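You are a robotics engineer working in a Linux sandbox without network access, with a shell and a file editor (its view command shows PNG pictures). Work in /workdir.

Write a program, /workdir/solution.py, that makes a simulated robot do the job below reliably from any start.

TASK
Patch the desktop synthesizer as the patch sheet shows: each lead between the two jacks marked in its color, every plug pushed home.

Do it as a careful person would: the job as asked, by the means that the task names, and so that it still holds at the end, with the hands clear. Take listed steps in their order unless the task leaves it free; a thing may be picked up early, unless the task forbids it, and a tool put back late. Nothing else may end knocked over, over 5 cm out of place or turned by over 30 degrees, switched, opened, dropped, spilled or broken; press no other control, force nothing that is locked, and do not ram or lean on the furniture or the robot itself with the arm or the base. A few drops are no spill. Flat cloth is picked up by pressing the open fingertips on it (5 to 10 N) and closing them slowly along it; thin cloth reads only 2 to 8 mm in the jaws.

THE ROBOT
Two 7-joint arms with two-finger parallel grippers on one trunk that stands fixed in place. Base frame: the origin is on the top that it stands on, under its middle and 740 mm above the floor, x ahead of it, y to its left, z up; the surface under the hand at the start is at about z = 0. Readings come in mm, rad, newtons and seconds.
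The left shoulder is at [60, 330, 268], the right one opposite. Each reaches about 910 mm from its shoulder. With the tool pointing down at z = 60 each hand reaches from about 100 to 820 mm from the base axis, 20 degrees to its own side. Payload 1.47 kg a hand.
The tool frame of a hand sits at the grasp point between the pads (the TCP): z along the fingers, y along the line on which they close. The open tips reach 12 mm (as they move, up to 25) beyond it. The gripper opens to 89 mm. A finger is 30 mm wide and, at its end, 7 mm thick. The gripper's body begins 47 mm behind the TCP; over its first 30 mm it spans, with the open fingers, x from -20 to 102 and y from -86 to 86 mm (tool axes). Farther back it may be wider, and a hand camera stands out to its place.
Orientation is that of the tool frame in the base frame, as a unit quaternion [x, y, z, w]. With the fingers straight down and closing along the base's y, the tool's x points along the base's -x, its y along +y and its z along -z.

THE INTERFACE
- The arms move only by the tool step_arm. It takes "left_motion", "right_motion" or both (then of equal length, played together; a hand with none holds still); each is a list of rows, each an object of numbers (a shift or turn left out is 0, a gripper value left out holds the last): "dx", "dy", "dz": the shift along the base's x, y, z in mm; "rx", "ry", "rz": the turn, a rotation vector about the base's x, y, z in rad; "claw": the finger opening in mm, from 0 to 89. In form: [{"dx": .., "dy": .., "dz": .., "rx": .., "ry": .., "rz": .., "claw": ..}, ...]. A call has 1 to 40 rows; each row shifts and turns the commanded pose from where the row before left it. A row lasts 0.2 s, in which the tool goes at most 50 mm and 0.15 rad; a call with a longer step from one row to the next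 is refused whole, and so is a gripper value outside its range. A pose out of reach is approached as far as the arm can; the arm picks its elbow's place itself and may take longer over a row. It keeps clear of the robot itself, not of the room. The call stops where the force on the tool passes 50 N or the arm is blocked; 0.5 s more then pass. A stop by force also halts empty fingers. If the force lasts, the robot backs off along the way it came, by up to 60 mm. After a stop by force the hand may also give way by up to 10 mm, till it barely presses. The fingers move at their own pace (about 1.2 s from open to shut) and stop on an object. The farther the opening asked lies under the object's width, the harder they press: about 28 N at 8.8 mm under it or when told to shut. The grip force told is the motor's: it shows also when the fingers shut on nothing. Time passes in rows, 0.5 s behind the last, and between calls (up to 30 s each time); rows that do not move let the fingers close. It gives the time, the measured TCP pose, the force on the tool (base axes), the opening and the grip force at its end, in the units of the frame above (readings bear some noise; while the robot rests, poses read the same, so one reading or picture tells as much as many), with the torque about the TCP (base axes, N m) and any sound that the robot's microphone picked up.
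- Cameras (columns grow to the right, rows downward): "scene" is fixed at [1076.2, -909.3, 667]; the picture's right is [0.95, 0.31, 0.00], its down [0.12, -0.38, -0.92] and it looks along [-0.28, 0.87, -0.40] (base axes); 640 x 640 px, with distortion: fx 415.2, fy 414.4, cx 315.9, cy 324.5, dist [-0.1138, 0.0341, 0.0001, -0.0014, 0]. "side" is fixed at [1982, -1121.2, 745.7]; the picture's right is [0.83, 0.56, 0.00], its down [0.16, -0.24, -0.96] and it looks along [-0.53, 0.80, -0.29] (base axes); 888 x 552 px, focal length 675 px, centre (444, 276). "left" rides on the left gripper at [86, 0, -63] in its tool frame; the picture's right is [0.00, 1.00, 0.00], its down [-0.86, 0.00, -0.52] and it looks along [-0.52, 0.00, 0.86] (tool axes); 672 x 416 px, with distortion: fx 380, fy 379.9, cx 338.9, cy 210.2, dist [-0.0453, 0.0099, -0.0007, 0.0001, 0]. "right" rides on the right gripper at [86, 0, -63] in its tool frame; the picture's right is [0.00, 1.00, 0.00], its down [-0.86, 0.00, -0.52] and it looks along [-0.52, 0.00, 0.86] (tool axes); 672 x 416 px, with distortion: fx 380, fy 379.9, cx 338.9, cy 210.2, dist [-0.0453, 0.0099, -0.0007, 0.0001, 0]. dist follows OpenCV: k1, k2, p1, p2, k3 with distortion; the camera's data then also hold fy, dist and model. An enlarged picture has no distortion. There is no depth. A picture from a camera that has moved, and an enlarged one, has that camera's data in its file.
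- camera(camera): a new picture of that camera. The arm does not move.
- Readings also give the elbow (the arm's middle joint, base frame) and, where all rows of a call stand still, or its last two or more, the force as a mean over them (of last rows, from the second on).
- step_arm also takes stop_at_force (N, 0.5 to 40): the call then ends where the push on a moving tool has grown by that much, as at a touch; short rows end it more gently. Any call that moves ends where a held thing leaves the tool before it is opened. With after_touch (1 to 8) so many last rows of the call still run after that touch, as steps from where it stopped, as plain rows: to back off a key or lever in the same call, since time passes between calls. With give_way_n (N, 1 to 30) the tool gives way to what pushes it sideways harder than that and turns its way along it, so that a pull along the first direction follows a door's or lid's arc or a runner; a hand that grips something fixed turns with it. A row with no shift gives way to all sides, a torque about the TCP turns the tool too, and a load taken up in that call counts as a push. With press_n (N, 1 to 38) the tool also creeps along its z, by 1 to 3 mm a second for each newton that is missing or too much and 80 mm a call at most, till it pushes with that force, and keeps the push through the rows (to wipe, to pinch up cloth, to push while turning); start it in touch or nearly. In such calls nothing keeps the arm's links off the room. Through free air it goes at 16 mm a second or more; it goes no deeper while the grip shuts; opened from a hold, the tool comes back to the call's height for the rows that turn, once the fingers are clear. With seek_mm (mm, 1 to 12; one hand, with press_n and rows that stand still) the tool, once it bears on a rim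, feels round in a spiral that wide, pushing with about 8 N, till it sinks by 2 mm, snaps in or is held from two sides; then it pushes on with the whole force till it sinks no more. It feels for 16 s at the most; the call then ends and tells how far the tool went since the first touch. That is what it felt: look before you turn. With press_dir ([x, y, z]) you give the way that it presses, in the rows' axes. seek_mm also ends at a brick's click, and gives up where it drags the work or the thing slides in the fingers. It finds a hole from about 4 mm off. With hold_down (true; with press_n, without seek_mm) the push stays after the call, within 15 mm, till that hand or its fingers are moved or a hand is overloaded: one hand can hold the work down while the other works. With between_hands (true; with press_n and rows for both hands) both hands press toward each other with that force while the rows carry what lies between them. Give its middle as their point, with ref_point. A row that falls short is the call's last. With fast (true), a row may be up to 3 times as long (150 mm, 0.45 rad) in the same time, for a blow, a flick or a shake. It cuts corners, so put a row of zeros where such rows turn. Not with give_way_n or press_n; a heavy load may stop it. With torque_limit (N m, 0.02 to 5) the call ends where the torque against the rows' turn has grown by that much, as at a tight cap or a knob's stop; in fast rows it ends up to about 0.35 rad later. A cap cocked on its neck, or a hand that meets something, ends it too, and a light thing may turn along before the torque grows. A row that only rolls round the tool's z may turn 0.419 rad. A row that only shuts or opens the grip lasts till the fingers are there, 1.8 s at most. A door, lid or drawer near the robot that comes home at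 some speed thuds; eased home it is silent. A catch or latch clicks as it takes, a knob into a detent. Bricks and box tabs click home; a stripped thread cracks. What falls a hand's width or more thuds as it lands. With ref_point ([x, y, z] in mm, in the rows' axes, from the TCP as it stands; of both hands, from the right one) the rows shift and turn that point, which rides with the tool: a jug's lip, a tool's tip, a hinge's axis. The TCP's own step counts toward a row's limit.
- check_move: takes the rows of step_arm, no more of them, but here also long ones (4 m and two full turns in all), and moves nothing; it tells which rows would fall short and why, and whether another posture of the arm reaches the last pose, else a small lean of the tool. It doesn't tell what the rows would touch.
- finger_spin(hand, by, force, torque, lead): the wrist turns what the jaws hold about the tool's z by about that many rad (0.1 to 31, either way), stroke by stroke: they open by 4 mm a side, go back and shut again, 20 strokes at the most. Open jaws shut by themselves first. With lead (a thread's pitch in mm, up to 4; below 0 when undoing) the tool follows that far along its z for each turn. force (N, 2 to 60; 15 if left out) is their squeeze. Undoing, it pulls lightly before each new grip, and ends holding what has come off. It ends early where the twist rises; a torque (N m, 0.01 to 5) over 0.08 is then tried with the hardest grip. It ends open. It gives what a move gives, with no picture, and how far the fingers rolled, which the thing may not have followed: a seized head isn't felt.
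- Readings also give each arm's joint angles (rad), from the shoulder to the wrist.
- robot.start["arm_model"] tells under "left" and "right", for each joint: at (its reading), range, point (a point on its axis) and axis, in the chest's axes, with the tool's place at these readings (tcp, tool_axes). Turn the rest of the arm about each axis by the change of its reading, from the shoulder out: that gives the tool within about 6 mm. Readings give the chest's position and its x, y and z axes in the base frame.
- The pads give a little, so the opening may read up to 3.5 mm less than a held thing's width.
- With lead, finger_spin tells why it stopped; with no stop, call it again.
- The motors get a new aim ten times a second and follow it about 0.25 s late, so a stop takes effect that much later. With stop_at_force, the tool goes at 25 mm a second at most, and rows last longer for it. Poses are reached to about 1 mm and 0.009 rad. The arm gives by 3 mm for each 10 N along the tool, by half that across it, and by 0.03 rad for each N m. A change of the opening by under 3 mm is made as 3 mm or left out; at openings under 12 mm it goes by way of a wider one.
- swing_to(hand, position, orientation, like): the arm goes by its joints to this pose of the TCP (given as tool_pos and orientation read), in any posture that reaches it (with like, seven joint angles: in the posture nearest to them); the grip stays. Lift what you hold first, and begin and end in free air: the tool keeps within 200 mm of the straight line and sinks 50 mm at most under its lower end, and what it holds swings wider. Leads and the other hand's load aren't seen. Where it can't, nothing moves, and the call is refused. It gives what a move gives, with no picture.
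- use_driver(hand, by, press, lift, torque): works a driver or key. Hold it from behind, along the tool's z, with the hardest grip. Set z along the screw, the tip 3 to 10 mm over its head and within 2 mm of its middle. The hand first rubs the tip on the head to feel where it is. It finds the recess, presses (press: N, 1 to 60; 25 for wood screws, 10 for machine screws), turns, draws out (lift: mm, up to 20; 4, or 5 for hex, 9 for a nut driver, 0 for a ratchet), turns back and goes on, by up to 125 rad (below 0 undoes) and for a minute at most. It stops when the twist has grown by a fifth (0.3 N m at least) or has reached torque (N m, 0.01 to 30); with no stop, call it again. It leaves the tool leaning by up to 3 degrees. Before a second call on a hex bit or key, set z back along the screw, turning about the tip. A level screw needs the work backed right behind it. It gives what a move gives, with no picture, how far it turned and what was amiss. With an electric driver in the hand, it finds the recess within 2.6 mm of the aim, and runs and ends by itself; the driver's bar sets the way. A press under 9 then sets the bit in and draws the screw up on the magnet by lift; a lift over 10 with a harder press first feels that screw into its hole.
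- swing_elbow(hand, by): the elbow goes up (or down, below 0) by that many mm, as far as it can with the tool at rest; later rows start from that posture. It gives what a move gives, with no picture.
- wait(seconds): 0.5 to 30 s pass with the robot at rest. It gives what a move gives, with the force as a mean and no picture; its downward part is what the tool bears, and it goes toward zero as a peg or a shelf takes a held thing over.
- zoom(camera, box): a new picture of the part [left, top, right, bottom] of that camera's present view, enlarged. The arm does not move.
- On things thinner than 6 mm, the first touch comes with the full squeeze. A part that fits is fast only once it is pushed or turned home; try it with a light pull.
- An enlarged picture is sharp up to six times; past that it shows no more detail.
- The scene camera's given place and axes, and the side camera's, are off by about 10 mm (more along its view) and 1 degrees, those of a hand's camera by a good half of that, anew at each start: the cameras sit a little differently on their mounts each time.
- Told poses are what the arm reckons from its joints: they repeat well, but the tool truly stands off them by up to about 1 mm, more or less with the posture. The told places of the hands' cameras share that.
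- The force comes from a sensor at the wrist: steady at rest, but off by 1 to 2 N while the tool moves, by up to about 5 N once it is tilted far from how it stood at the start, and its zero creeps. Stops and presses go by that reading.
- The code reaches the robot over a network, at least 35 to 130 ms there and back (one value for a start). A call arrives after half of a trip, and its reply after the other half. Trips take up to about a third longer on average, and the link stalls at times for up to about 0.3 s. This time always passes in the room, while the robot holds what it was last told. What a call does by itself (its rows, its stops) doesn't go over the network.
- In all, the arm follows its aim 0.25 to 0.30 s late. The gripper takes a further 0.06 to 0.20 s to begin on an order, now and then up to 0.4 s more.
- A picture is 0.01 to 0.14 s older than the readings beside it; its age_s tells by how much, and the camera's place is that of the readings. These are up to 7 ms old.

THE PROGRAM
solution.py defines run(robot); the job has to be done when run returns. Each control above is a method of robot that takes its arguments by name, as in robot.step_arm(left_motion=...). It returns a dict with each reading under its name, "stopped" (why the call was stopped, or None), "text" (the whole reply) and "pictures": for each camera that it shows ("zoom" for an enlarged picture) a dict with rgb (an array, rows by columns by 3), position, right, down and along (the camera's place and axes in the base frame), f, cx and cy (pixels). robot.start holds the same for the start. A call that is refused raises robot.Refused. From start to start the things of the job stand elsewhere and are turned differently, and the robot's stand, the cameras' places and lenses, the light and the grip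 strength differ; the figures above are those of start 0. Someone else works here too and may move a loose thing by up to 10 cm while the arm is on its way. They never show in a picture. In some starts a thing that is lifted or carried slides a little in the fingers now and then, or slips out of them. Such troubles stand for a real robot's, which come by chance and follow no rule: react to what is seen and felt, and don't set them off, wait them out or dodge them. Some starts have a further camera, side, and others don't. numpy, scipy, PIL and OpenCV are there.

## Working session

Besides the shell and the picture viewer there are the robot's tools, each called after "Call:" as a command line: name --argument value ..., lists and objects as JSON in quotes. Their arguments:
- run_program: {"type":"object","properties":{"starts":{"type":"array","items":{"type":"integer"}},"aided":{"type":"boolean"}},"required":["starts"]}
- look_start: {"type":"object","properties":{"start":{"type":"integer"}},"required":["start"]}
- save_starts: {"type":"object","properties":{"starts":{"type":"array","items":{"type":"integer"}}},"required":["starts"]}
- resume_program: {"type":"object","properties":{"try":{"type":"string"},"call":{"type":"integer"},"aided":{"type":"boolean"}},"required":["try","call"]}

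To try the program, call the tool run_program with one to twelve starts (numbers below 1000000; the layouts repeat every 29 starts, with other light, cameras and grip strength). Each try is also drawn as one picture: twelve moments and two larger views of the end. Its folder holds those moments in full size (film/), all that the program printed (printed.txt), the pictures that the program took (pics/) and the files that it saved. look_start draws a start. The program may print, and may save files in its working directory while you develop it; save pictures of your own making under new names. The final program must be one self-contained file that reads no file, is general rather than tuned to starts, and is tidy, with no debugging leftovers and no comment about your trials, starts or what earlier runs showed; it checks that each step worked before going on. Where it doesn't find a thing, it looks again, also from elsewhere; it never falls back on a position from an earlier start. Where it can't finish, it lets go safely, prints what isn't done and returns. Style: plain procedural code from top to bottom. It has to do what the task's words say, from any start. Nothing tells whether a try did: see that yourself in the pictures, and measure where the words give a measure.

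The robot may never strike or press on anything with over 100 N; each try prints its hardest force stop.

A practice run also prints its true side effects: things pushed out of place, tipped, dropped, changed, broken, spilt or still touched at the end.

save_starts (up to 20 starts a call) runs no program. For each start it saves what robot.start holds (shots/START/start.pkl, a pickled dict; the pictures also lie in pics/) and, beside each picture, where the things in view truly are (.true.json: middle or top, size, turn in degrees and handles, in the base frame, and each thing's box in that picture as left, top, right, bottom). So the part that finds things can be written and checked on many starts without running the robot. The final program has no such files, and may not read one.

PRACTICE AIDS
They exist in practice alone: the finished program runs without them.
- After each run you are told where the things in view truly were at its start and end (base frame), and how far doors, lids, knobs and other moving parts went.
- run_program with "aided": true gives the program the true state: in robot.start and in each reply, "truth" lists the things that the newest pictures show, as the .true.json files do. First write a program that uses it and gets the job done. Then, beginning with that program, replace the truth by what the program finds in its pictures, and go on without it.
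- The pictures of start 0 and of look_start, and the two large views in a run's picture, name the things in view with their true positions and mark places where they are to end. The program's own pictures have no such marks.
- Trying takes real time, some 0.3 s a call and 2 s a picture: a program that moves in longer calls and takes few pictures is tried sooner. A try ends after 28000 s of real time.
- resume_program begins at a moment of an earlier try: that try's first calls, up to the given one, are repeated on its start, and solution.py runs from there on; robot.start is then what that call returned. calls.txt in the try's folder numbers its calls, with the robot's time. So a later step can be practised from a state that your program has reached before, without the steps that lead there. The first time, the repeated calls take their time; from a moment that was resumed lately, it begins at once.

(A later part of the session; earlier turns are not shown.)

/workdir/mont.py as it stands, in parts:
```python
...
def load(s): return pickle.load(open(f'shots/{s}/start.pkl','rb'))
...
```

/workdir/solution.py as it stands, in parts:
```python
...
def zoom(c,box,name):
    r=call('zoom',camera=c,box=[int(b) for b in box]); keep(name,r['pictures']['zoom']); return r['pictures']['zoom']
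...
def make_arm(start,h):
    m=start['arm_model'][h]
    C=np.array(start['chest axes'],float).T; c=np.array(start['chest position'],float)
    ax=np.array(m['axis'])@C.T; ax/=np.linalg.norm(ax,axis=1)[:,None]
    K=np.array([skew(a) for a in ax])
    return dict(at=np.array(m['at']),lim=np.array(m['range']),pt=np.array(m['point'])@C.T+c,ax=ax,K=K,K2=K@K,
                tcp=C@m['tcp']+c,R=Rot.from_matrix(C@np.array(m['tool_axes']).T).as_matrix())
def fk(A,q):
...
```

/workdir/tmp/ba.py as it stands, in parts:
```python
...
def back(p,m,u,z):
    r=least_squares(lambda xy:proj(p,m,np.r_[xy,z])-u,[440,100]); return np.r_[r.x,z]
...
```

View /workdir/tmp/m.png

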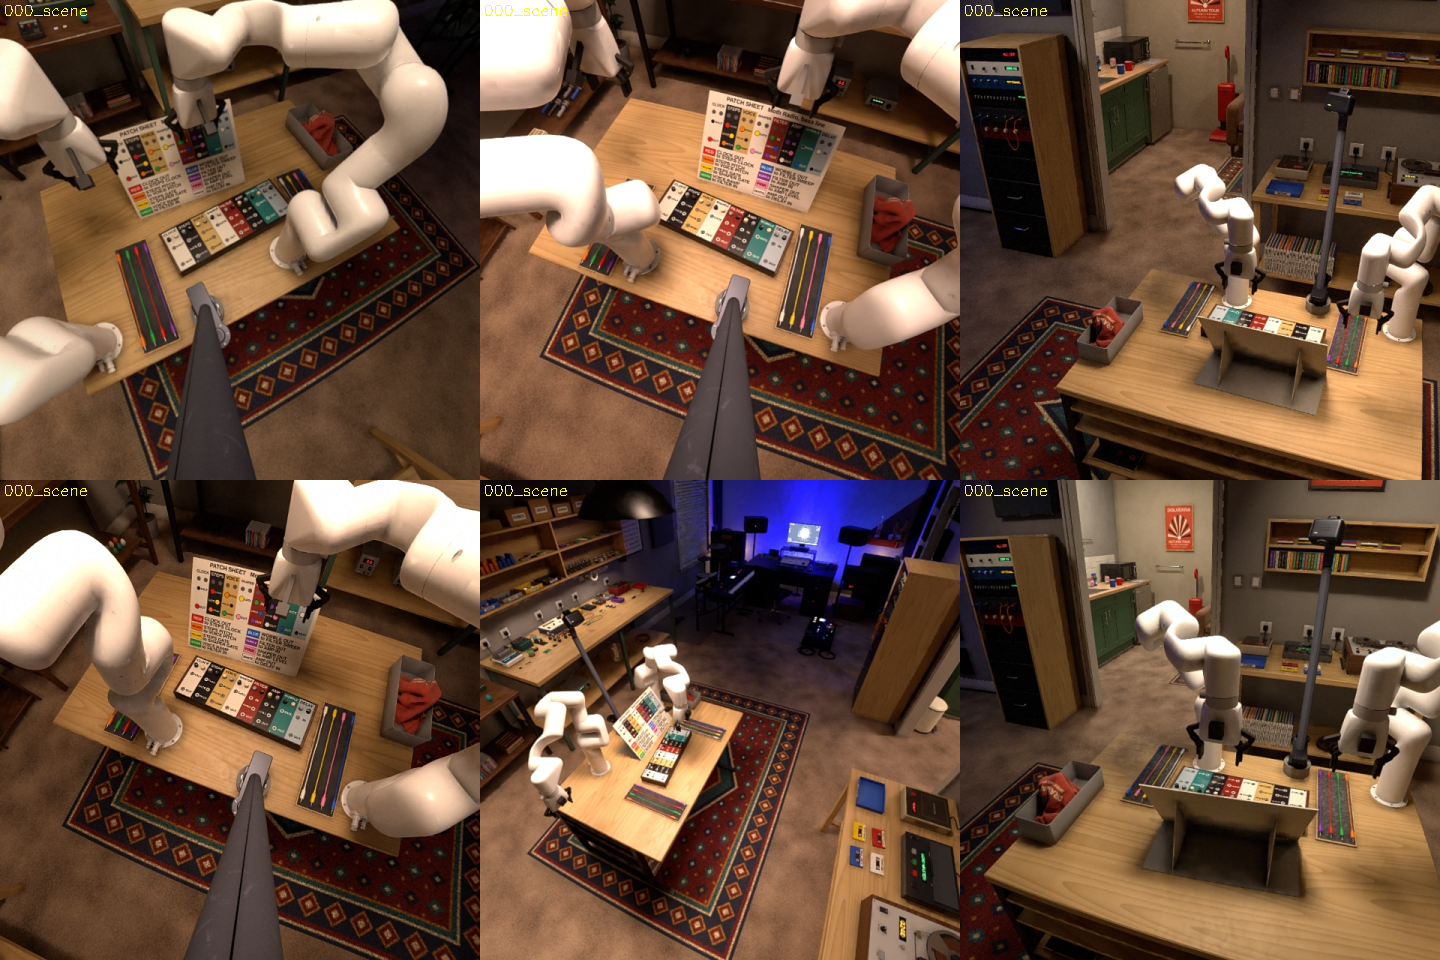

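```bash
cd /workdir; cat tmp/ba.py; python3 - <<'EOF'
import pickle
p=pickle.load(open('/workdir/runs/011_start0/a0.pkl','rb')); print({k:v for k,v in p.items() if k not in('rgb','state')})
S=pickle.load(open('/workdir/shots/0/start.pkl','rb')); print(S.keys()); p=S['pictures']['right']; print({k:v for k,v in p.items() if k not in('rgb','state')})
EOF
```

```text
import sys; sys.path.insert(0,'.')
import pickle,glob,numpy as np,cv2
from scipy.spatial.transform import Rotation as Rot
from scipy.optimize import least_squares
np.set_printoptions(precision=2,suppress=True,linewidth=150)
pics=[pickle.load(open(f,'rb')) for f in sorted(glob.glob('runs/005_start0/[vz]?.pkl'))]
def cam(p,m):
    C=Rot.from_matrix(np.c_[p['right'],p['down'],p['along']]).as_matrix()
    return p['position']+C@m[:3], C@Rot.from_rotvec(m[3:6]).as_matrix()
def proj(p,m,P):
    o,C=cam(p,m); d=(P-o)@C; x=d[...,0]/d[...,2]; y=d[...,1]/d[...,2]
    if 'dist' in p:
        k1,k2,p1,p2,k3=p['dist']; r=x*x+y*y; s=1+k1*r+k2*r*r
        x,y=x*s+2*p1*x*y+p2*(r+2*x*x),y*s+p1*(r+2*y*y)+2*p2*x*y
    return np.stack([p['cx']+m[6]+p['f']*x,p['cy']+m[6]+p.get('fy',p['f'])*y],-1)
def back(p,m,u,z):
    r=least_squares(lambda xy:proj(p,m,np.r_[xy,z])-u,[440,100]); return np.r_[r.x,z]
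print({k:v for k,v in pics[-1].items() if k not in('rgb','state')})
v0=np.array([(105,151),(104,217),(160,152),(182,186),(160,219),(216,152),(239,187),(216,220),(273,154),(272,221),(331,155),(353,190),(329,223),(388,156),(411,190),(386,225),(446,158),(444,226),(503,159),(500,227)])/0.95
m=np.zeros(7); J=np.array([back(pics[0],m,u,48) for u in v0])
res=0.25
def patch(p,m,c,half):
    g=np.arange(-half,half+res/2,res); P=np.stack(np.meshgrid(g+c[0],g+c[1],[c[2]],indexing='ij'),-1)[:,:,0]
    u=proj(p,m,P).astype(np.float32); H,W=p['rgb'].shape[:2]
    if u.min()<0 or u[...,0].max()>W or u[...,1].max()>H: return None
    return cv2.remap(cv2.cvtColor(p['rgb'],cv2.COLOR_RGB2GRAY),u[...,0],u[...,1],cv2.INTER_CUBIC).astype(np.float32)
g=np.arange(-7,7.01,res); rr=np.hypot(*np.meshgrid(g,g))
light=[0,1,5,6,7,8,9,18,19]
def tmpl(j):
    t=np.where(rr<2,0,np.where(rr<4.3,.5,np.where(rr<6.2,0 if j in light else 1,.8 if j in light else .1))).astype(np.float32)
    return cv2.GaussianBlur(t,(0,0),2)
for half in [20,14,10,10]:
    obs=[]; tiles=[]
    for i,p in enumerate(pics):
        for j,c in enumerate(J):
            im=patch(p,m,c,half)
            if im is None: continue
            s=cv2.matchTemplate(im,tmpl(j),cv2.TM_CCOEFF_NORMED); a,b=np.unravel_index(s.argmax(),s.shape)
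            if s[a,b]<0.6 or min(a,b)==0 or max(a,b)==len(s)-1: continue
            da=.5*(s[a-1,b]-s[a+1,b])/(s[a-1,b]-2*s[a,b]+s[a+1,b]); db=.5*(s[a,b-1]-s[a,b+1])/(s[a,b-1]-2*s[a,b]+s[a,b+1])
            P=c+np.r_[(a+da)*res-half+7,(b+db)*res-half+7,0]
            obs.append((i,j,proj(p,m,P),s[a,b])); tiles.append(im)
    I=np.array([o[0] for o in obs]); Jj=np.array([o[1] for o in obs]); U=np.array([o[2] for o in obs])
    def f(x):
        JJ=np.c_[x[8:].reshape(-1,2),np.full(20,x[7])]; r=np.zeros_like(U)
        for i,p in enumerate(pics): r[I==i]=(proj(p,x[:7],JJ[Jj[I==i]])-U[I==i])*380/p['f']
        return r.ravel()
    r=least_squares(f,np.r_[m,J[0,2],J[:,:2].ravel()],loss='soft_l1',f_scale=0.3,x_scale=np.r_[1,1,1,.003,.003,.003,np.ones(42)])
    m=r.x[:7]; J=np.c_[r.x[8:].reshape(-1,2),np.full(20,r.x[7])]
    e=r.fun.reshape(-1,2)
    print(len(obs),np.median(np.abs(r.fun)),m[:3],np.degrees(m[3:6]),m[6],J[0,2], np.mean([o[3] for o in obs]))
for i in range(len(pics)): print(i,(I==i).sum(),e[I==i].mean(0),e[I==i].std(0))
ax=J[19]+J[18]-J[0]-J[1]; ax/=np.linalg.norm(ax); ay=np.cross([0,0,1],ax)
print(np.degrees(np.arctan2(ax[1],ax[0]))); print(np.c_[(J-J[0])@ax,(J-J[0])@ay].T); print(J)
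gu,gv=np.meshgrid(np.arange(-45,425,.25),np.arange(90,-110,-.25))
P=J[0]+gu[...,None]*ax+gv[...,None]*ay
u=proj(pics[0],m,P).astype(np.float32); im=cv2.remap(pics[0]['rgb'],u[...,0],u[...,1],cv2.INTER_CUBIC)
for k in range(-40,425,10): cv2.line(im,((k+45)*4,0),((k+45)*4,12 if k%50 else 30),(0,255,0),1)
for k in range(-100,90,10): cv2.line(im,(0,(90-k)*4),(12 if k%50 else 30,(90-k)*4),(0,255,0),1)
cv2.imwrite('tmp/m.png',im[...,::-1])
t=np.mean([tiles[k] for k in range(len(obs)) if Jj[k] not in light and I[k] in(1,2,3)],0); g=np.arange(-10,10.01,res); r2=np.hypot(*np.meshgrid(g,g))
print([int(t[abs(r2-k)<.15].mean()) for k in np.arange(0,9,.5)])
t=np.mean([tiles[k] for k in range(len(obs)) if Jj[k] in light and I[k] in(1,2,3)],0)
print([int(t[abs(r2-k)<.15].mean()) for k in np.arange(0,9,.5)])
{'position': array([578.6, -37.3, 125.2]), 'right': array([-0.0234, -0.9998, -0.0024]), 'down': array([-0.5849,  0.0117,  0.8111]), 'along': array([-0.8108,  0.0204, -0.5849]), 'f': 867.3, 'cx': 333.4, 'cy': 23.2, 'age_s': 0.032}
dict_keys(['stopped', 'text', 'time_s', 'left_tool_pos', 'left_orientation', 'left_wrist_force', 'left_ft_torque', 'left_grip_width', 'left_grip_force', 'left_joint angles', 'left_elbow', 'right_tool_pos', 'right_orientation', 'right_wrist_force', 'right_ft_torque', 'right_grip_width', 'right_grip_force', 'right_joint angles', 'right_elbow', 'chest position', 'chest axes', 'pictures', 'arm_model'])
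{'position': array([ 259. , -187.3,  411.2]), 'right': array([ 3.e-04,  1.e+00, -8.e-04]), 'down': array([8.550e-01, 2.000e-04, 5.187e-01]), 'along': array([ 5.187e-01, -8.000e-04, -8.550e-01]), 'f': 380.0, 'cx': 338.9, 'cy': 210.2, 'fy': 379.9, 'dist': array([-0.0453,  0.0099, -0.0007,  0.0001,  0.    ]), 'model': 'radial', 'age_s': 0.037}
```

```bash
mkdir -p /workdir/src; cd /workdir; cat > src/a_head.py <<'EOF'
"""Patch the desktop synthesizer as its patch sheet shows.

Lengths are in mm.  The synthesizer's frame has u along the modules and v toward its back.
"""
from types import SimpleNamespace

import cv2
import numpy as np
from scipy.optimize import least_squares, linear_sum_assignment
from scipy.spatial.transform import Rotation

HANDS = ("left", "right")
UP = np.array([0.0, 0.0, 1.0])

# The synthesizer: eight modules side by side, with their jacks as (name, u, v).
MODULES = [("CLOCK", "HALF", None, "OUT"), ("STEPS", "CLOCK", "GATE", "PITCH"),
           ("VOICE", "PITCH", "PULSE", "RAMP"), ("SHAPER", "GATE", None, "OUT"),
           ("FILTER", "IN", "SWEEP", "OUT"), ("AMP", "IN", "LEVEL", "OUT"),
           ("WOBBLE", "RATE", None, "OUT"), ("DELAY", "IN", None, "OUT")]
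MODULE_RGB = np.array([(215, 210, 205), (30, 30, 32), (205, 170, 100), (215, 210, 205),
                       (135, 30, 30), (30, 30, 32), (30, 110, 120), (160, 180, 200)], float)
JACK_SLOTS = [(module, row) for module in range(8) for row in range(3) if MODULES[module][row + 1]]
JACK_NAMES = [MODULES[module][0] + " " + MODULES[module][row + 1] for module, row in JACK_SLOTS]
JACKS = np.array([(-200 + 54 * module + 22 * (row == 1), 8 - 32 * row, 0) for module, row in JACK_SLOTS], float)
SYNTH_HALF = np.array([225.0, 80.0])
PANEL_HEIGHT = 50.5

# The easel that carries the sheet.
SHEET_HALF_WIDTH, SHEET_DEPTH, SHEET_HEIGHT = 210.0, 193.0, 265.0
SHEET_LEAN = np.radians(55)

# An arm as capsules (link, from, to, radius), for the right arm upright, from its shoulder.
ARM_CAPSULES = [
    (0, (0, 0, -268), (0, 0, -240), 62), (0, (0, 0, -215), (0, 0, -110), 52), (1, (0, 0, -75), (0, 0, -35), 50),
    (1, (0, -18, 0), (0, 70, 0), 52), (2, (0, 72, 35), (0, 72, 100), 54), (2, (0, 35, 107), (0, -10, 115), 52),
    (3, (0, 0, 155), (0, 0, 200), 48), (3, (17, 0, 231), (35, 0, 262), 48), (3, (52, 25, 293), (52, -70, 293), 48),
    (4, (33, -78, 318), (-25, -78, 395), 46), (4, (-25, -39, 402), (-25, 0, 410), 46),
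    (5, (-25, 0, 445), (-25, 0, 510), 45), (5, (-25, -35, 540), (-25, -70, 590), 38),
    (6, (-25, -65, 635), (-25, 35, 635), 42), (6, (-63, 0, 635), (-101, 0, 615), 42),
    (6, (-101, 0, 650), (-101, 0, 730), 44)]
# A nearly shut gripper with its camera, as spheres (x, y, z, radius) in the tool frame.
FINGER_SPHERES = [(x, y, z, 7.5) for x in (-7.5, 7.5) for y in (-11, 11) for z in (16, 3, -10)]
GRIPPER_SPHERES = [(0, -18, -28, 17), (0, 18, -28, 17), (0, -22, -64, 26), (0, 22, -64, 26), (0, -18, -95, 32),
                   (0, 18, -95, 32), (0, 0, -130, 44), (-44, 0, -98, 26), (89, 0, -79, 22), (60, 0, -102, 13)]
MAST_SPHERES = [(0, 0, 30, 48)] + [(-105 * k / 22, 0, 35 * k, 26) for k in range(2, 22)] + [(-105, 0, 770, 65)]
LINK_MARGIN, GRIPPER_MARGIN = 14.0, 4.0
CLUTTER_HEIGHT = 120.0
ARCH_HEIGHT = 190.0

S = SimpleNamespace()  # what the program knows so far


class Setback(Exception):
    """A step did not work."""


# ---------------------------------------------------------------- geometry

def unit(v):
    return v / (np.linalg.norm(v, axis=-1, keepdims=True) + 1e-12)


def turn(vector):
    return Rotation.from_rotvec(vector).as_matrix()


def heading(yaw):
    return np.array([np.cos(yaw), np.sin(yaw), 0.0])


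def yaw_of(v):
    return float(np.arctan2(v[1], v[0]))


def wrap(angle):
    return (angle + np.pi) % (2 * np.pi) - np.pi


def frame(origin, yaw):
    return SimpleNamespace(origin=np.array(origin, float), yaw=yaw, axes=turn(UP * yaw))


def to_base(f, points):
    return np.asarray(points, float) @ f.axes.T + f.origin


def to_frame(f, points):
    return (np.asarray(points, float) - f.origin) @ f.axes


def tool_axes(yaw, lean):
    """Fingers down, camera toward yaw; a positive lean points the fingers toward the camera's side."""
    return turn(UP * yaw) @ turn([0, -lean, 0]) @ np.diag([1.0, -1.0, -1.0])


def between(start, end, step=20.0, step_angle=0.08):
    """Poses (position, axes) in even steps from start (left out) to end."""
    shift = end[0] - start[0]
    spin = Rotation.from_matrix(end[1] @ start[1].T).as_rotvec()
    n = int(max(1, np.ceil(np.linalg.norm(shift) / step), np.ceil(np.linalg.norm(spin) / step_angle)))
    return [(start[0] + shift * k / n, turn(spin * k / n) @ start[1]) for k in range(1, n + 1)]


def shifted(pose, shift):
    return pose[0] + shift, pose[1]

EOF
cat > src/b_arm.py <<'EOF'

# ---------------------------------------------------------------- arm model

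def make_arm(start, hand):
    """The arm's joint axes and its covering spheres, for all joints at zero."""
    model = start["arm_model"][hand]
    chest_axes, chest = np.array(start["chest axes"], float), np.array(start["chest position"], float)
    arm = SimpleNamespace(hand=hand, limits=np.array(model["range"]),
                          points=np.array(model["point"]) @ chest_axes + chest,
                          axes=unit(np.array(model["axis"]) @ chest_axes))
    turns, shifts = link_frames(arm, -np.array(model["at"]))
    turns, shifts = turns[0], shifts[0]
    arm.points = np.einsum("kij,kj->ki", turns[:7], arm.points) + shifts[:7]
    arm.axes = np.einsum("kij,kj->ki", turns[:7], arm.axes)
    arm.tcp = turns[7] @ (np.array(model["tcp"]) @ chest_axes + chest) + shifts[7]
    arm.tool = Rotation.from_matrix(turns[7] @ (np.array(model["tool_axes"]) @ chest_axes).T).as_matrix()
    mirror = np.array([1, 1 if hand == "right" else -1, 1])
    spheres = []
    for link, a, b, radius in ARM_CAPSULES:
        count = int(np.ceil(np.linalg.norm(np.subtract(b, a)) / 40)) + 1
        spheres += [(link, *(arm.points[0] + mirror * p), radius, LINK_MARGIN) for p in np.linspace(a, b, count)]
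    for group, margin in ((GRIPPER_SPHERES, GRIPPER_MARGIN), (FINGER_SPHERES, 0)):
        spheres += [(7, *(arm.tcp + arm.tool @ s[:3]), s[3], margin) for s in group]
    spheres = np.array(spheres)
    arm.link, arm.centres = spheres[:, 0].astype(int), spheres[:, 1:4]
    arm.radius, arm.padded = spheres[:, 4], spheres[:, 4] + spheres[:, 5]
    return arm


def link_frames(arm, q):
    """Turns and shifts of the base and the seven links, for each row of joint angles."""
    q = np.atleast_2d(q)
    cross = np.cross(np.eye(3), arm.axes[:, None])
    joint = (np.eye(3) + np.sin(q)[..., None, None] * cross + (1 - np.cos(q))[..., None, None] * (cross @ cross))
    turns, shifts = np.empty((len(q), 8, 3, 3)), np.zeros((len(q), 8, 3))
    turns[:, 0] = np.eye(3)
    for k in range(7):
        turns[:, k + 1] = turns[:, k] @ joint[:, k]
        shifts[:, k + 1] = shifts[:, k] + (turns[:, k] - turns[:, k + 1]) @ arm.points[k]
    return turns, shifts


def tool_pose(arm, q):
    turns, shifts = link_frames(arm, q)
    return turns[0, 7] @ arm.tcp + shifts[0, 7], turns[0, 7] @ arm.tool


def solve_joints(arm, q, pose, rounds):
    """Least joint motion from each row of q to the pose; also tells which rows got there."""
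    q = np.array(np.atleast_2d(q), float)
    for left in range(rounds, -1, -1):
        turns, shifts = link_frames(arm, q)
        tcp = turns[:, 7] @ arm.tcp + shifts[:, 7]
        spin = Rotation.from_matrix(pose[1] @ (turns[:, 7] @ arm.tool).transpose(0, 2, 1)).as_rotvec()
        error = np.c_[(pose[0] - tcp) / 300, spin]
        if left == 0 or np.abs(error).max() < 1e-3:
            return q, np.abs(error).max(1) < 4e-3
        axes = np.einsum("nkij,kj->nki", turns[:, :7], arm.axes)
        points = np.einsum("nkij,kj->nki", turns[:, :7], arm.points) + shifts[:, :7]
        jacobian = np.concatenate([np.cross(axes, tcp[:, None] - points) / 300, axes], 2)
        gram = jacobian.transpose(0, 2, 1) @ jacobian + 1e-4 * np.eye(6)
        step = (jacobian @ np.linalg.solve(gram, error[..., None]))[..., 0]
        step *= np.minimum(1, 0.35 / (np.abs(step).max(1, keepdims=True) + 1e-9))
        q = np.clip(q + step, arm.limits[:, 0], arm.limits[:, 1])


def sphere_centres(arm, q):
    turns, shifts = link_frames(arm, q)
    return np.einsum("nkij,kj->nki", turns[:, arm.link], arm.centres) + shifts[:, arm.link]


def pair_distances(a, b):
    squares = (a ** 2).sum(-1)[..., :, None] + (b ** 2).sum(-1)[..., None, :] - 2 * a @ np.swapaxes(b, -1, -2)
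    return np.sqrt(np.maximum(squares, 0))


def box_distance(points, low, high):
    outside = np.maximum(np.array(low) - points, points - np.array(high))
    return np.linalg.norm(np.maximum(outside, 0), axis=-1) + np.minimum(outside.max(-1), 0)


def sheet_distance(points):
    p = to_frame(S.sheet, points)
    face = p[..., 2] * np.cos(SHEET_LEAN) - p[..., 1] * np.sin(SHEET_LEAN)
    return np.maximum(face, box_distance(p, (-SHEET_HALF_WIDTH, -4, -50),
                                         (SHEET_HALF_WIDTH, SHEET_DEPTH, SHEET_HEIGHT))) - 6


def clearance(arm, q, other=None, floor=0.0):
    """Room left round the arm in each posture; the gripper has to stay above floor."""
    centres = sphere_centres(arm, q)
    room = centres[..., 2] - np.where(arm.link >= 6, floor, max(floor, CLUTTER_HEIGHT))
    if S.synth is not None:
        p = to_frame(S.synth, centres)
        room = np.minimum(room, box_distance(p, (*-SYNTH_HALF, -99), (*SYNTH_HALF, 0)))
        room = np.minimum(room, box_distance(p, (-SYNTH_HALF[0], 32, -99), (SYNTH_HALF[0], 52, 13)))
        for jack in S.seated:
            room = np.minimum(room, box_distance(p, JACKS[jack], JACKS[jack] + 36 * UP) - 6.5)
    if S.sheet is not None:
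        room = np.minimum(room, sheet_distance(centres))
    other_arm = S.arms[other_hand(arm.hand)]
    other = joints(other_arm.hand) if other is None else other
    fixed = np.r_[MAST_SPHERES, np.c_[sphere_centres(other_arm, other)[0], other_arm.radius + 10]]
    room = np.minimum(room, (pair_distances(centres, fixed[:, :3]) - fixed[:, 3]).min(-1))
    far, near = arm.link >= 5, arm.link <= 2
    own = pair_distances(centres[:, far], centres[:, near]) - arm.radius[near] - 8
    room[:, far] = np.minimum(room[:, far], own.min(-1))
    hand, fore = arm.link == 7, (arm.link == 3) | (arm.link == 4)
    own = pair_distances(centres[:, hand], centres[:, fore]) - arm.radius[fore] - 8
    room[:, hand] = np.minimum(room[:, hand], own.min(-1))
    return (room - arm.padded)[:, arm.link >= 2].min(1)


def limit_margin(arm, q):
    return np.minimum(q - arm.limits[:, 0], arm.limits[:, 1] - q).min(-1)


def postures(arm, pose, other=None, floor=0.0, count=48):
    """Clear, elbow-up postures that reach the pose, the roomiest first."""
    seeds = np.random.default_rng(0).uniform([-1.3, -0.6, -1.3, 0.9, -0.8, 0.5, -2.9],
                                             [1.3, 1.0, 1.3, 2.7, 0.8, 2.0, 2.9], (count, 7))
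    seeds[:, 0] += yaw_of(pose[0] - arm.points[0]) * np.sign(arm.axes[0, 2])
    q, reached = solve_joints(arm, seeds, pose, 30)
    q = q[reached & (limit_margin(arm, q) > 0.12)]
    if len(q):
        q = q[clearance(arm, q, other, floor) > 0]
    return q[np.argsort(awkwardness(arm, q))] if len(q) else q


def awkwardness(arm, q):
    """Grows as the elbow hangs, a joint nears its limit or the wrist nears its singular pose."""
    turns, shifts = link_frames(arm, q)
    elbow = turns[:, 3] @ arm.points[3] + shifts[:, 3]
    return (np.maximum(0, 0.7 - limit_margin(arm, q)) * 2 + (560 - elbow[:, 2]) / 300
            + np.maximum(0, 0.6 - np.abs(q[:, 5])) * 2 + 0.1 * q[:, 4] ** 2 + 0.03 * q[:, 2] ** 2)

EOF
cat > src/c_move.py <<'EOF'

# ---------------------------------------------------------------- moving

def other_hand(hand):
    return HANDS[hand == "left"]


def joints(hand):
    return np.array(S.reading[hand + "_joint angles"], float)


def pose_now(hand):
    return (np.array(S.reading[hand + "_tool_pos"], float),
            Rotation.from_quat(S.reading[hand + "_orientation"]).as_matrix())


def force_now(hand):
    return np.array(S.reading[hand + "_wrist_force"], float)


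def command(name, **arguments):
    S.reading = getattr(S.robot, name)(**arguments)
    return S.reading


def step_rows(hand, rows, **options):
    """Play rows; tells why they were stopped, or None."""
    for first in range(0, len(rows), 40):
        if command("step_arm", **{hand + "_motion": rows[first:first + 40]}, **options)["stopped"]:
            return S.reading["stopped"]
    return None


def set_grip(hand, opening):
    step_rows(hand, [{"claw": float(opening)}])


def glide(hand, poses, step=25.0, **options):
    """Move the tool along straight lines through the poses; tells why it was stopped, or None."""
    path = [pose_now(hand)]
    for pose in poses:
        path += between(path[-1], pose, step, min(0.12, step / 150))
    rows = []
    for a, b in zip(path, path[1:]):
        values = np.r_[b[0] - a[0], Rotation.from_matrix(b[1] @ a[1].T).as_rotvec()]
        rows.append(dict(zip(("dx", "dy", "dz", "rx", "ry", "rz"), values.tolist())))
    return step_rows(hand, rows, **options)


def find_route(arm, start, goal, floor, seed):
    """Joint postures from start to goal with clear straight moves between them (two random trees)."""
    ends = clearance(arm, [start, goal], floor=floor)
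    least = min(0.0, ends.min() - 3)

    def clear(a, b):
        count = int(np.abs(b - a).max() / 0.04) + 2
        return clearance(arm, np.linspace(a, b, count), floor=floor).min() >= least

    if clear(start, goal):
        return [goal]
    random = np.random.default_rng(seed)
    low = np.maximum(np.minimum(start, goal) - 1.0, arm.limits[:, 0] + 0.1)
    high = np.minimum(np.maximum(start, goal) + 1.0, arm.limits[:, 1] - 0.1)
    trees = [[[start]], [[goal]]]
    for attempt in range(500):
        grown, met = trees[attempt % 2], trees[1 - attempt % 2]
        aim = random.uniform(low, high)
        branch = min(grown, key=lambda b: np.linalg.norm(b[-1] - aim))
        node = branch[-1] + (aim - branch[-1]) * min(1, 0.7 / np.linalg.norm(aim - branch[-1]))
        if not clear(branch[-1], node):
            continue
        grown.append(branch + [node])
        facing = min(met, key=lambda b: np.linalg.norm(b[-1] - node))
        if clear(node, facing[-1]):
            route = (grown[-1] + facing[::-1])[::1 - 2 * (attempt % 2)]
            short, at = [], 0
            while at < len(route) - 1:
                at = next(k for k in range(len(route) - 1, at, -1) if k == at + 1 or clear(route[at], route[k]))
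                short.append(route[at])
            return short
    return None


def swing(hand, goal, halvings=3):
    """One straight move of the joints, in pieces short enough for swing_to."""
    arm, start = S.arms[hand], joints(hand)
    pieces = int(np.ceil((np.abs(goal - start) * [1, 1.3, 1, 1.3, 0.7, 0.7, 0.5]).max() / 0.9))
    for q in np.linspace(start, goal, pieces + 1)[1:]:
        position, axes = tool_pose(arm, q)
        try:
            command("swing_to", hand=hand, position=position.tolist(),
                    orientation=Rotation.from_matrix(axes).as_quat().tolist(), like=q.tolist())
        except S.robot.Refused:
            if halvings == 0:
                raise Setback("the arm refused a swing")
            swing(hand, (joints(hand) + q) / 2, halvings - 1)
            swing(hand, q, halvings - 1)
        if S.reading["stopped"]:
            raise Setback("a swing was stopped: " + S.reading["stopped"])


def travel(hand, goal, floor=None):
    """Take the empty hand through free air to a posture."""
    for seed in range(3):
        route = find_route(S.arms[hand], joints(hand), goal, floor or S.free_height, seed)
        if route is None:
            continue
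        try:
            for q in route:
                swing(hand, q)
            return
        except Setback as setback:
            print("Trying another way:", setback)
    raise Setback("no free way for the %s arm" % hand)


def travel_to_pose(hand, pose, floor=None):
    """Take the empty hand to a pose in a comfortable posture near its present one; tells whether there is one."""
    arm = S.arms[hand]
    options = postures(arm, pose, floor=floor or S.free_height)
    if len(options):
        cost = awkwardness(arm, options) + 0.25 * np.linalg.norm(options - joints(hand), axis=1)
        travel(hand, options[cost.argmin()], floor)
    return len(options) > 0


def park_posture(hand):
    """Hand out to the side, high up, well away from the other arm's work."""
    return np.array([-1.0, -0.35, 0.0, 1.85, 0.0, 1.64, -0.3])


def park(hand):
    if np.abs(joints(hand) - park_posture(hand)).max() > 0.2:
        travel(hand, park_posture(hand))

EOF
cat > src/d_cam.py <<'EOF'

# ---------------------------------------------------------------- cameras

CAMERA_IN_TOOL = np.array([86.0, 0.0, -63.0])
CAMERA_TILT = np.radians(31.1)


def make_view(hand, picture):
    """A picture without distortion, with the camera's told place."""
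    rgb, f, centre = picture["rgb"], picture["f"], np.array([picture["cx"], picture["cy"]])
    if "dist" in picture:
        told = np.array([[f, 0, centre[0]], [0, picture["fy"], centre[1]], [0, 0, 1]])
        square = np.array([[f, 0, centre[0]], [0, f, centre[1]], [0, 0, 1]])
        rgb = cv2.undistort(rgb, told, np.array(picture["dist"], float), None, square)
    axes = Rotation.from_matrix(np.c_[picture["right"], picture["down"], picture["along"]]).as_matrix()
    return SimpleNamespace(hand=hand, rgb=rgb, f=f, centre=centre, told=(np.array(picture["position"], float), axes),
                           tool=pose_now(hand))


def camera_pose(view, mount=None):
    """The camera's place, corrected by how it truly sits on its mount."""
    mount = S.mount[view.hand] if mount is None else mount
    position, axes = view.told
    return position + axes @ mount[:3], axes @ turn(mount[3:])


def project(view, points, mount=None):
    position, axes = camera_pose(view, mount)
    d = (np.asarray(points, float) - position) @ axes
    return view.centre + view.f * d[..., :2] / np.maximum(d[..., 2:], 1e-3)


def ray(view, pixel):
    position, axes = camera_pose(view)
    return position, unit(axes @ np.r_[(np.asarray(pixel) - view.centre) / view.f, 1])


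def in_picture(view, points, border=0):
    pixels = project(view, points)
    return ((pixels >= border) & (pixels <= np.array(view.rgb.shape[1::-1]) - 1 - border)).all(-1)


def sample(view, points, image=None):
    """The picture's values at a grid of points in space."""
    pixels = np.clip(project(view, points), -9999, 9999).astype(np.float32)
    return cv2.remap(view.rgb if image is None else image, pixels[..., 0], pixels[..., 1], cv2.INTER_LINEAR,
                     borderMode=cv2.BORDER_REPLICATE)


def grid(origin, across, along, half_across, half_along, pitch):
    """Points on a plane: columns run along 'across', rows along 'along'."""
    a = np.arange(-round(half_across / pitch), round(half_across / pitch) + 1) * pitch
    b = np.arange(-round(half_along / pitch), round(half_along / pitch) + 1) * pitch
    return origin + a[None, :, None] * across + b[:, None, None] * along


def look(hand):
    view = make_view(hand, S.robot.camera(camera=hand)["pictures"][hand])
    S.lens[hand] = (view.f, view.centre, view.rgb.shape)
    return view


def look_closer(hand, points, border=12):
    """An enlarged picture of the part of the view that holds the points."""
    f, centre, shape = S.lens[hand]
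    position, axes = pose_now(hand)
    c, s = np.cos(CAMERA_TILT), np.sin(CAMERA_TILT)
    view = SimpleNamespace(hand=hand, f=f, centre=centre,
                           told=(position + axes @ CAMERA_IN_TOOL, axes @ [[0, -c, -s], [1, 0, 0], [0, -s, c]]))
    pixels, size = project(view, points), np.array(shape[1::-1])
    low = np.clip(pixels.min(0) - border, 0, size - 60)
    high = np.clip(pixels.max(0) + border, low + 60, size)
    box = [int(x) for x in (*low, *high)]
    return make_view(hand, S.robot.zoom(camera=hand, box=box)["pictures"]["zoom"])


def viewpoint(target, yaw, slant, distance):
    """Tool pose whose camera stands toward yaw from the target and looks at it, slant away from straight down."""
    axes = tool_axes(yaw, CAMERA_TILT - slant)
    camera = target + distance * (np.sin(slant) * heading(yaw) + np.cos(slant) * UP)
    return camera - axes @ CAMERA_IN_TOOL, axes

EOF
cat > src/setup_dev.py <<'EOF'

def begin(robot):
    S.robot, S.reading = robot, robot.start
    S.arms = {hand: make_arm(robot.start, hand) for hand in HANDS}
    S.mount = {hand: np.zeros(6) for hand in HANDS}
    S.lens = {}
    S.synth = S.sheet = None
    S.seated = {}
    S.free_height = SHEET_HEIGHT + 20
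EOF
cat > dev/t_survey.py <<'EOF'
import pickle
def run(robot):
    begin(robot)
    views=[]
    for hand in HANDS:
        p,R=pose_now(hand)
        glide(hand,[(np.r_[p[:2],max(p[2],335)],R)])
        set_grip(hand,24)
    for hand in sorted(HANDS,key=lambda h:abs(pose_now(h)[0][1])):
        side=1 if hand=='left' else -1
        ok=travel_to_pose(hand,viewpoint(np.array([310,side*250,0]),0,0,640))
        print(hand,ok,joints(hand),S.reading['time_s'])
    for hand in HANDS: views.append(look(hand))
    pickle.dump(views,open('survey.pkl','wb'))
    for hand in HANDS: park(hand)
    print(S.reading['text'])
EOF
cat > b.sh <<'EOF'
cd /workdir; cat src/[a-y]_*.py "$@" > solution.py
EOF
chmod +x b.sh; ./b.sh src/setup_dev.py dev/t_survey.py
cat > tmp/t1.py <<'EOF'
import sys; sys.path.insert(0,'/workdir')
import pickle,time,numpy as np
import solution as m
np.set_printoptions(precision=2,suppress=True,linewidth=150)
class R: pass
for s in range(0,29):
    r=R(); r.start=pickle.load(open(f'/workdir/shots/{s}/start.pkl','rb')); m.begin(r)
    for h,side in (('left',1),('right',-1)):
        A=m.S.arms[h]; t=time.time()
        q=m.postures(A,m.viewpoint(np.array([310,side*250,0]),0,0,640),floor=285)
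        if s<2: print(h,m.tool_pose(A,m.joints(h))[0],m.pose_now(h)[0],len(q),q[:1],time.time()-t,m.tool_pose(A,m.park_posture(h)),len(A.link))
        rt=len(q) and m.find_route(A,m.joints(h),q[0],285,0)
        print(s,h,m.clearance(A,m.joints(h)),len(q),rt and len(rt),'%.2f'%(time.time()-t),end=' | ')
    print()
EOF
python3 tmp/t1.py
```

```text
left [377.56 105.43 351.79] [377.8 104.9 352.6] 0 [] 0.022488832473754883 (array([255.23, 634.05, 416.24]), array([[ 0.76,  0.64,  0.  ],
       [ 0.64, -0.76,  0.  ],
       [ 0.  , -0.  , -1.  ]])) 71
0 left [113.48] 0 0 0.02 | right [ 345.02 -187.53  348.32] [ 344.6 -187.4  348.4] 0 [] 0.020136594772338867 (array([ 255.32, -634.1 ,  416.2 ]), array([[ 0.76, -0.64,  0.  ],
       [-0.64, -0.76, -0.  ],
       [ 0.  ,  0.  , -1.  ]])) 71
0 right [108.77] 0 0 0.02 | 
left [379.07 100.51 309.16] [378.5 100.5 309. ] 0 [] 0.01981186866760254 (array([255.57, 633.99, 416.18]), array([[ 0.77,  0.64,  0.  ],
       [ 0.64, -0.77,  0.  ],
       [ 0.  , -0.  , -1.  ]])) 71
1 left [113.45] 0 0 0.02 | right [ 420.41 -194.24  281.41] [ 420.2 -193.4  281.3] 0 [] 0.020009517669677734 (array([ 254.94, -634.3 ,  416.08]), array([[ 0.76, -0.64,  0.  ],
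       [-0.64, -0.76, -0.  ],
       [ 0.  ,  0.  , -1.  ]])) 71
1 right [110.29] 0 0 0.02 | 
2 left [113.11] 0 0 0.02 | 2 right [114.16] 0 0 0.02 | 
3 left [113.62] 0 0 0.02 | 3 right [108.16] 0 0 0.02 | 
4 left [110.79] 0 0 0.02 | 4 right [114.55] 0 0 0.02 | 
5 left [114.68] 0 0 0.02 | 5 right [100.19] 0 0 0.02 | 
6 left [112.59] 0 0 0.02 | 6 right [108.89] 0 0 0.02 | 
7 left [114.91] 0 0 0.02 | 7 right [107.08] 0 0 0.02 | 
8 left [113.89] 0 0 0.03 | 8 right [110.54] 0 0 0.02 | 
9 left [113.52] 0 0 0.03 | 9 right [112.02] 0 0 0.02 | 
10 left [114.14] 0 0 0.02 | 10 right [104.18] 0 0 0.02 | 
11 left [114.9] 0 0 0.02 | 11 right [103.98] 0 0 0.02 | 
12 left [113.96] 0 0 0.02 | 12 right [114.99] 0 0 0.02 | 
13 left [111.76] 0 0 0.02 | 13 right [111.55] 0 0 0.02 | 
14 left [114.8] 0 0 0.02 | 14 right [104.71] 0 0 0.02 | 
15 left [113.52] 0 0 0.02 | 15 right [107.13] 0 0 0.03 | 
16 left [114.35] 0 0 0.02 | 16 right [109.25] 0 0 0.02 | 
17 left [114.83] 0 0 0.03 | 17 right [107.5] 0 0 0.03 | 
18 left [115.] 0 0 0.02 | 18 right [109.55] 0 0 0.02 | 
19 left [114.78] 0 0 0.02 | 19 right [111.75] 0 0 0.02 | 
20 left [114.19] 0 0 0.02 | 20 right [106.11] 0 0 0.02 | 
21 left [114.48] 0 0 0.02 | 21 right [111.46] 0 0 0.02 | 
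22 left [114.93] 0 0 0.02 | 22 right [105.85] 0 0 0.02 | 
23 left [114.52] 0 0 0.02 | 23 right [110.16] 0 0 0.02 | 
24 left [114.67] 0 0 0.02 | 24 right [110.46] 0 0 0.02 | 
25 left [109.31] 0 0 0.02 | 25 right [113.16] 0 0 0.02 | 
26 left [111.16] 0 0 0.02 | 26 right [111.08] 0 0 0.02 | 
27 left [112.04] 0 0 0.02 | 27 right [111.26] 0 0 0.02 | 
28 left [113.93] 0 0 0.02 | 28 right [110.8] 0 0 0.02 | 
```

```bash
cd /workdir; python3 - <<'EOF'
import re
s=open('src/b_arm.py').read()
s=s.replace("room = centres[..., 2] - np.where(arm.link >= 6, floor, max(floor, CLUTTER_HEIGHT))","room = centres[..., 2] - np.where(arm.link == 7, floor, np.where(arm.link > 2, max(floor, CLUTTER_HEIGHT), 0))")
open('src/b_arm.py','w').write(s)
EOF
./b.sh src/setup_dev.py dev/t_survey.py; python3 tmp/t1.py | cut -c1-170 | tail -34
```

```text
left [379.07 100.51 309.16] [378.5 100.5 309. ] 25 [[ 0.62 -0.96  0.04  2.   -0.28  1.66  0.56]] 0.02179408073425293 (array([255.57, 633.99, 416.18]), array([[ 0.77,  0.6
       [ 0.64, -0.77,  0.  ],
       [ 0.  , -0.  , -1.  ]])) 71
1 left [157.8] 25 1 0.03 | right [ 420.41 -194.24  281.41] [ 420.2 -193.4  281.3] 26 [[ 0.62 -0.96  0.04  2.   -0.28  1.66  0.56]] 0.02149057388305664 (array([ 254.94, -6
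       [-0.64, -0.76, -0.  ],
       [ 0.  ,  0.  , -1.  ]])) 71
1 right [144.2] 26 1 0.03 | 
2 left [178.39] 25 1 0.03 | 2 right [134.52] 25 1 0.03 | 
3 left [149.9] 25 1 0.03 | 3 right [150.66] 26 1 0.03 | 
4 left [159.99] 25 1 0.03 | 4 right [180.03] 25 1 0.03 | 
5 left [179.31] 25 1 0.03 | 5 right [137.83] 26 1 0.03 | 
6 left [150.36] 25 1 0.03 | 6 right [145.98] 26 1 0.03 | 
7 left [180.12] 25 1 0.03 | 7 right [146.32] 25 1 0.03 | 
8 left [122.02] 25 1 0.03 | 8 right [122.24] 25 1 0.03 | 
9 left [159.26] 26 1 0.03 | 9 right [153.47] 25 1 0.03 | 
10 left [159.37] 25 1 0.03 | 10 right [137.52] 25 1 0.03 | 
11 left [177.16] 25 1 0.03 | 11 right [138.4] 25 1 0.03 | 
12 left [165.43] 27 1 0.03 | 12 right [184.81] 26 1 0.03 | 
13 left [165.5] 25 1 0.03 | 13 right [146.66] 25 1 0.03 | 
14 left [193.9] 26 1 0.03 | 14 right [170.79] 25 1 0.03 | 
15 left [160.37] 25 1 0.03 | 15 right [132.63] 25 1 0.03 | 
16 left [167.74] 25 1 0.03 | 16 right [118.09] 25 1 0.03 | 
17 left [179.56] 26 1 0.03 | 17 right [179.56] 25 1 0.03 | 
18 left [179.36] 26 1 0.03 | 18 right [174.74] 27 1 0.03 | 
19 left [173.88] 25 1 0.03 | 19 right [119.58] 25 1 0.03 | 
20 left [164.63] 26 1 0.03 | 20 right [144.16] 25 1 0.03 | 
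21 left [166.44] 25 1 0.03 | 21 right [161.59] 25 1 0.03 | 
22 left [172.18] 25 1 0.03 | 22 right [183.96] 25 1 0.03 | 
23 left [179.81] 25 1 0.03 | 23 right [139.99] 25 1 0.03 | 
24 left [177.56] 25 1 0.03 | 24 right [116.92] 25 1 0.03 | 
25 left [139.67] 25 1 0.02 | 25 right [178.77] 25 1 0.03 | 
26 left [146.31] 26 1 0.03 | 26 right [147.71] 26 1 0.03 | 
27 left [150.85] 25 1 0.03 | 27 right [148.97] 25 1 0.03 | 
28 left [137.86] 27 1 0.04 | 28 right [134.23] 27 1 0.03 | 
```

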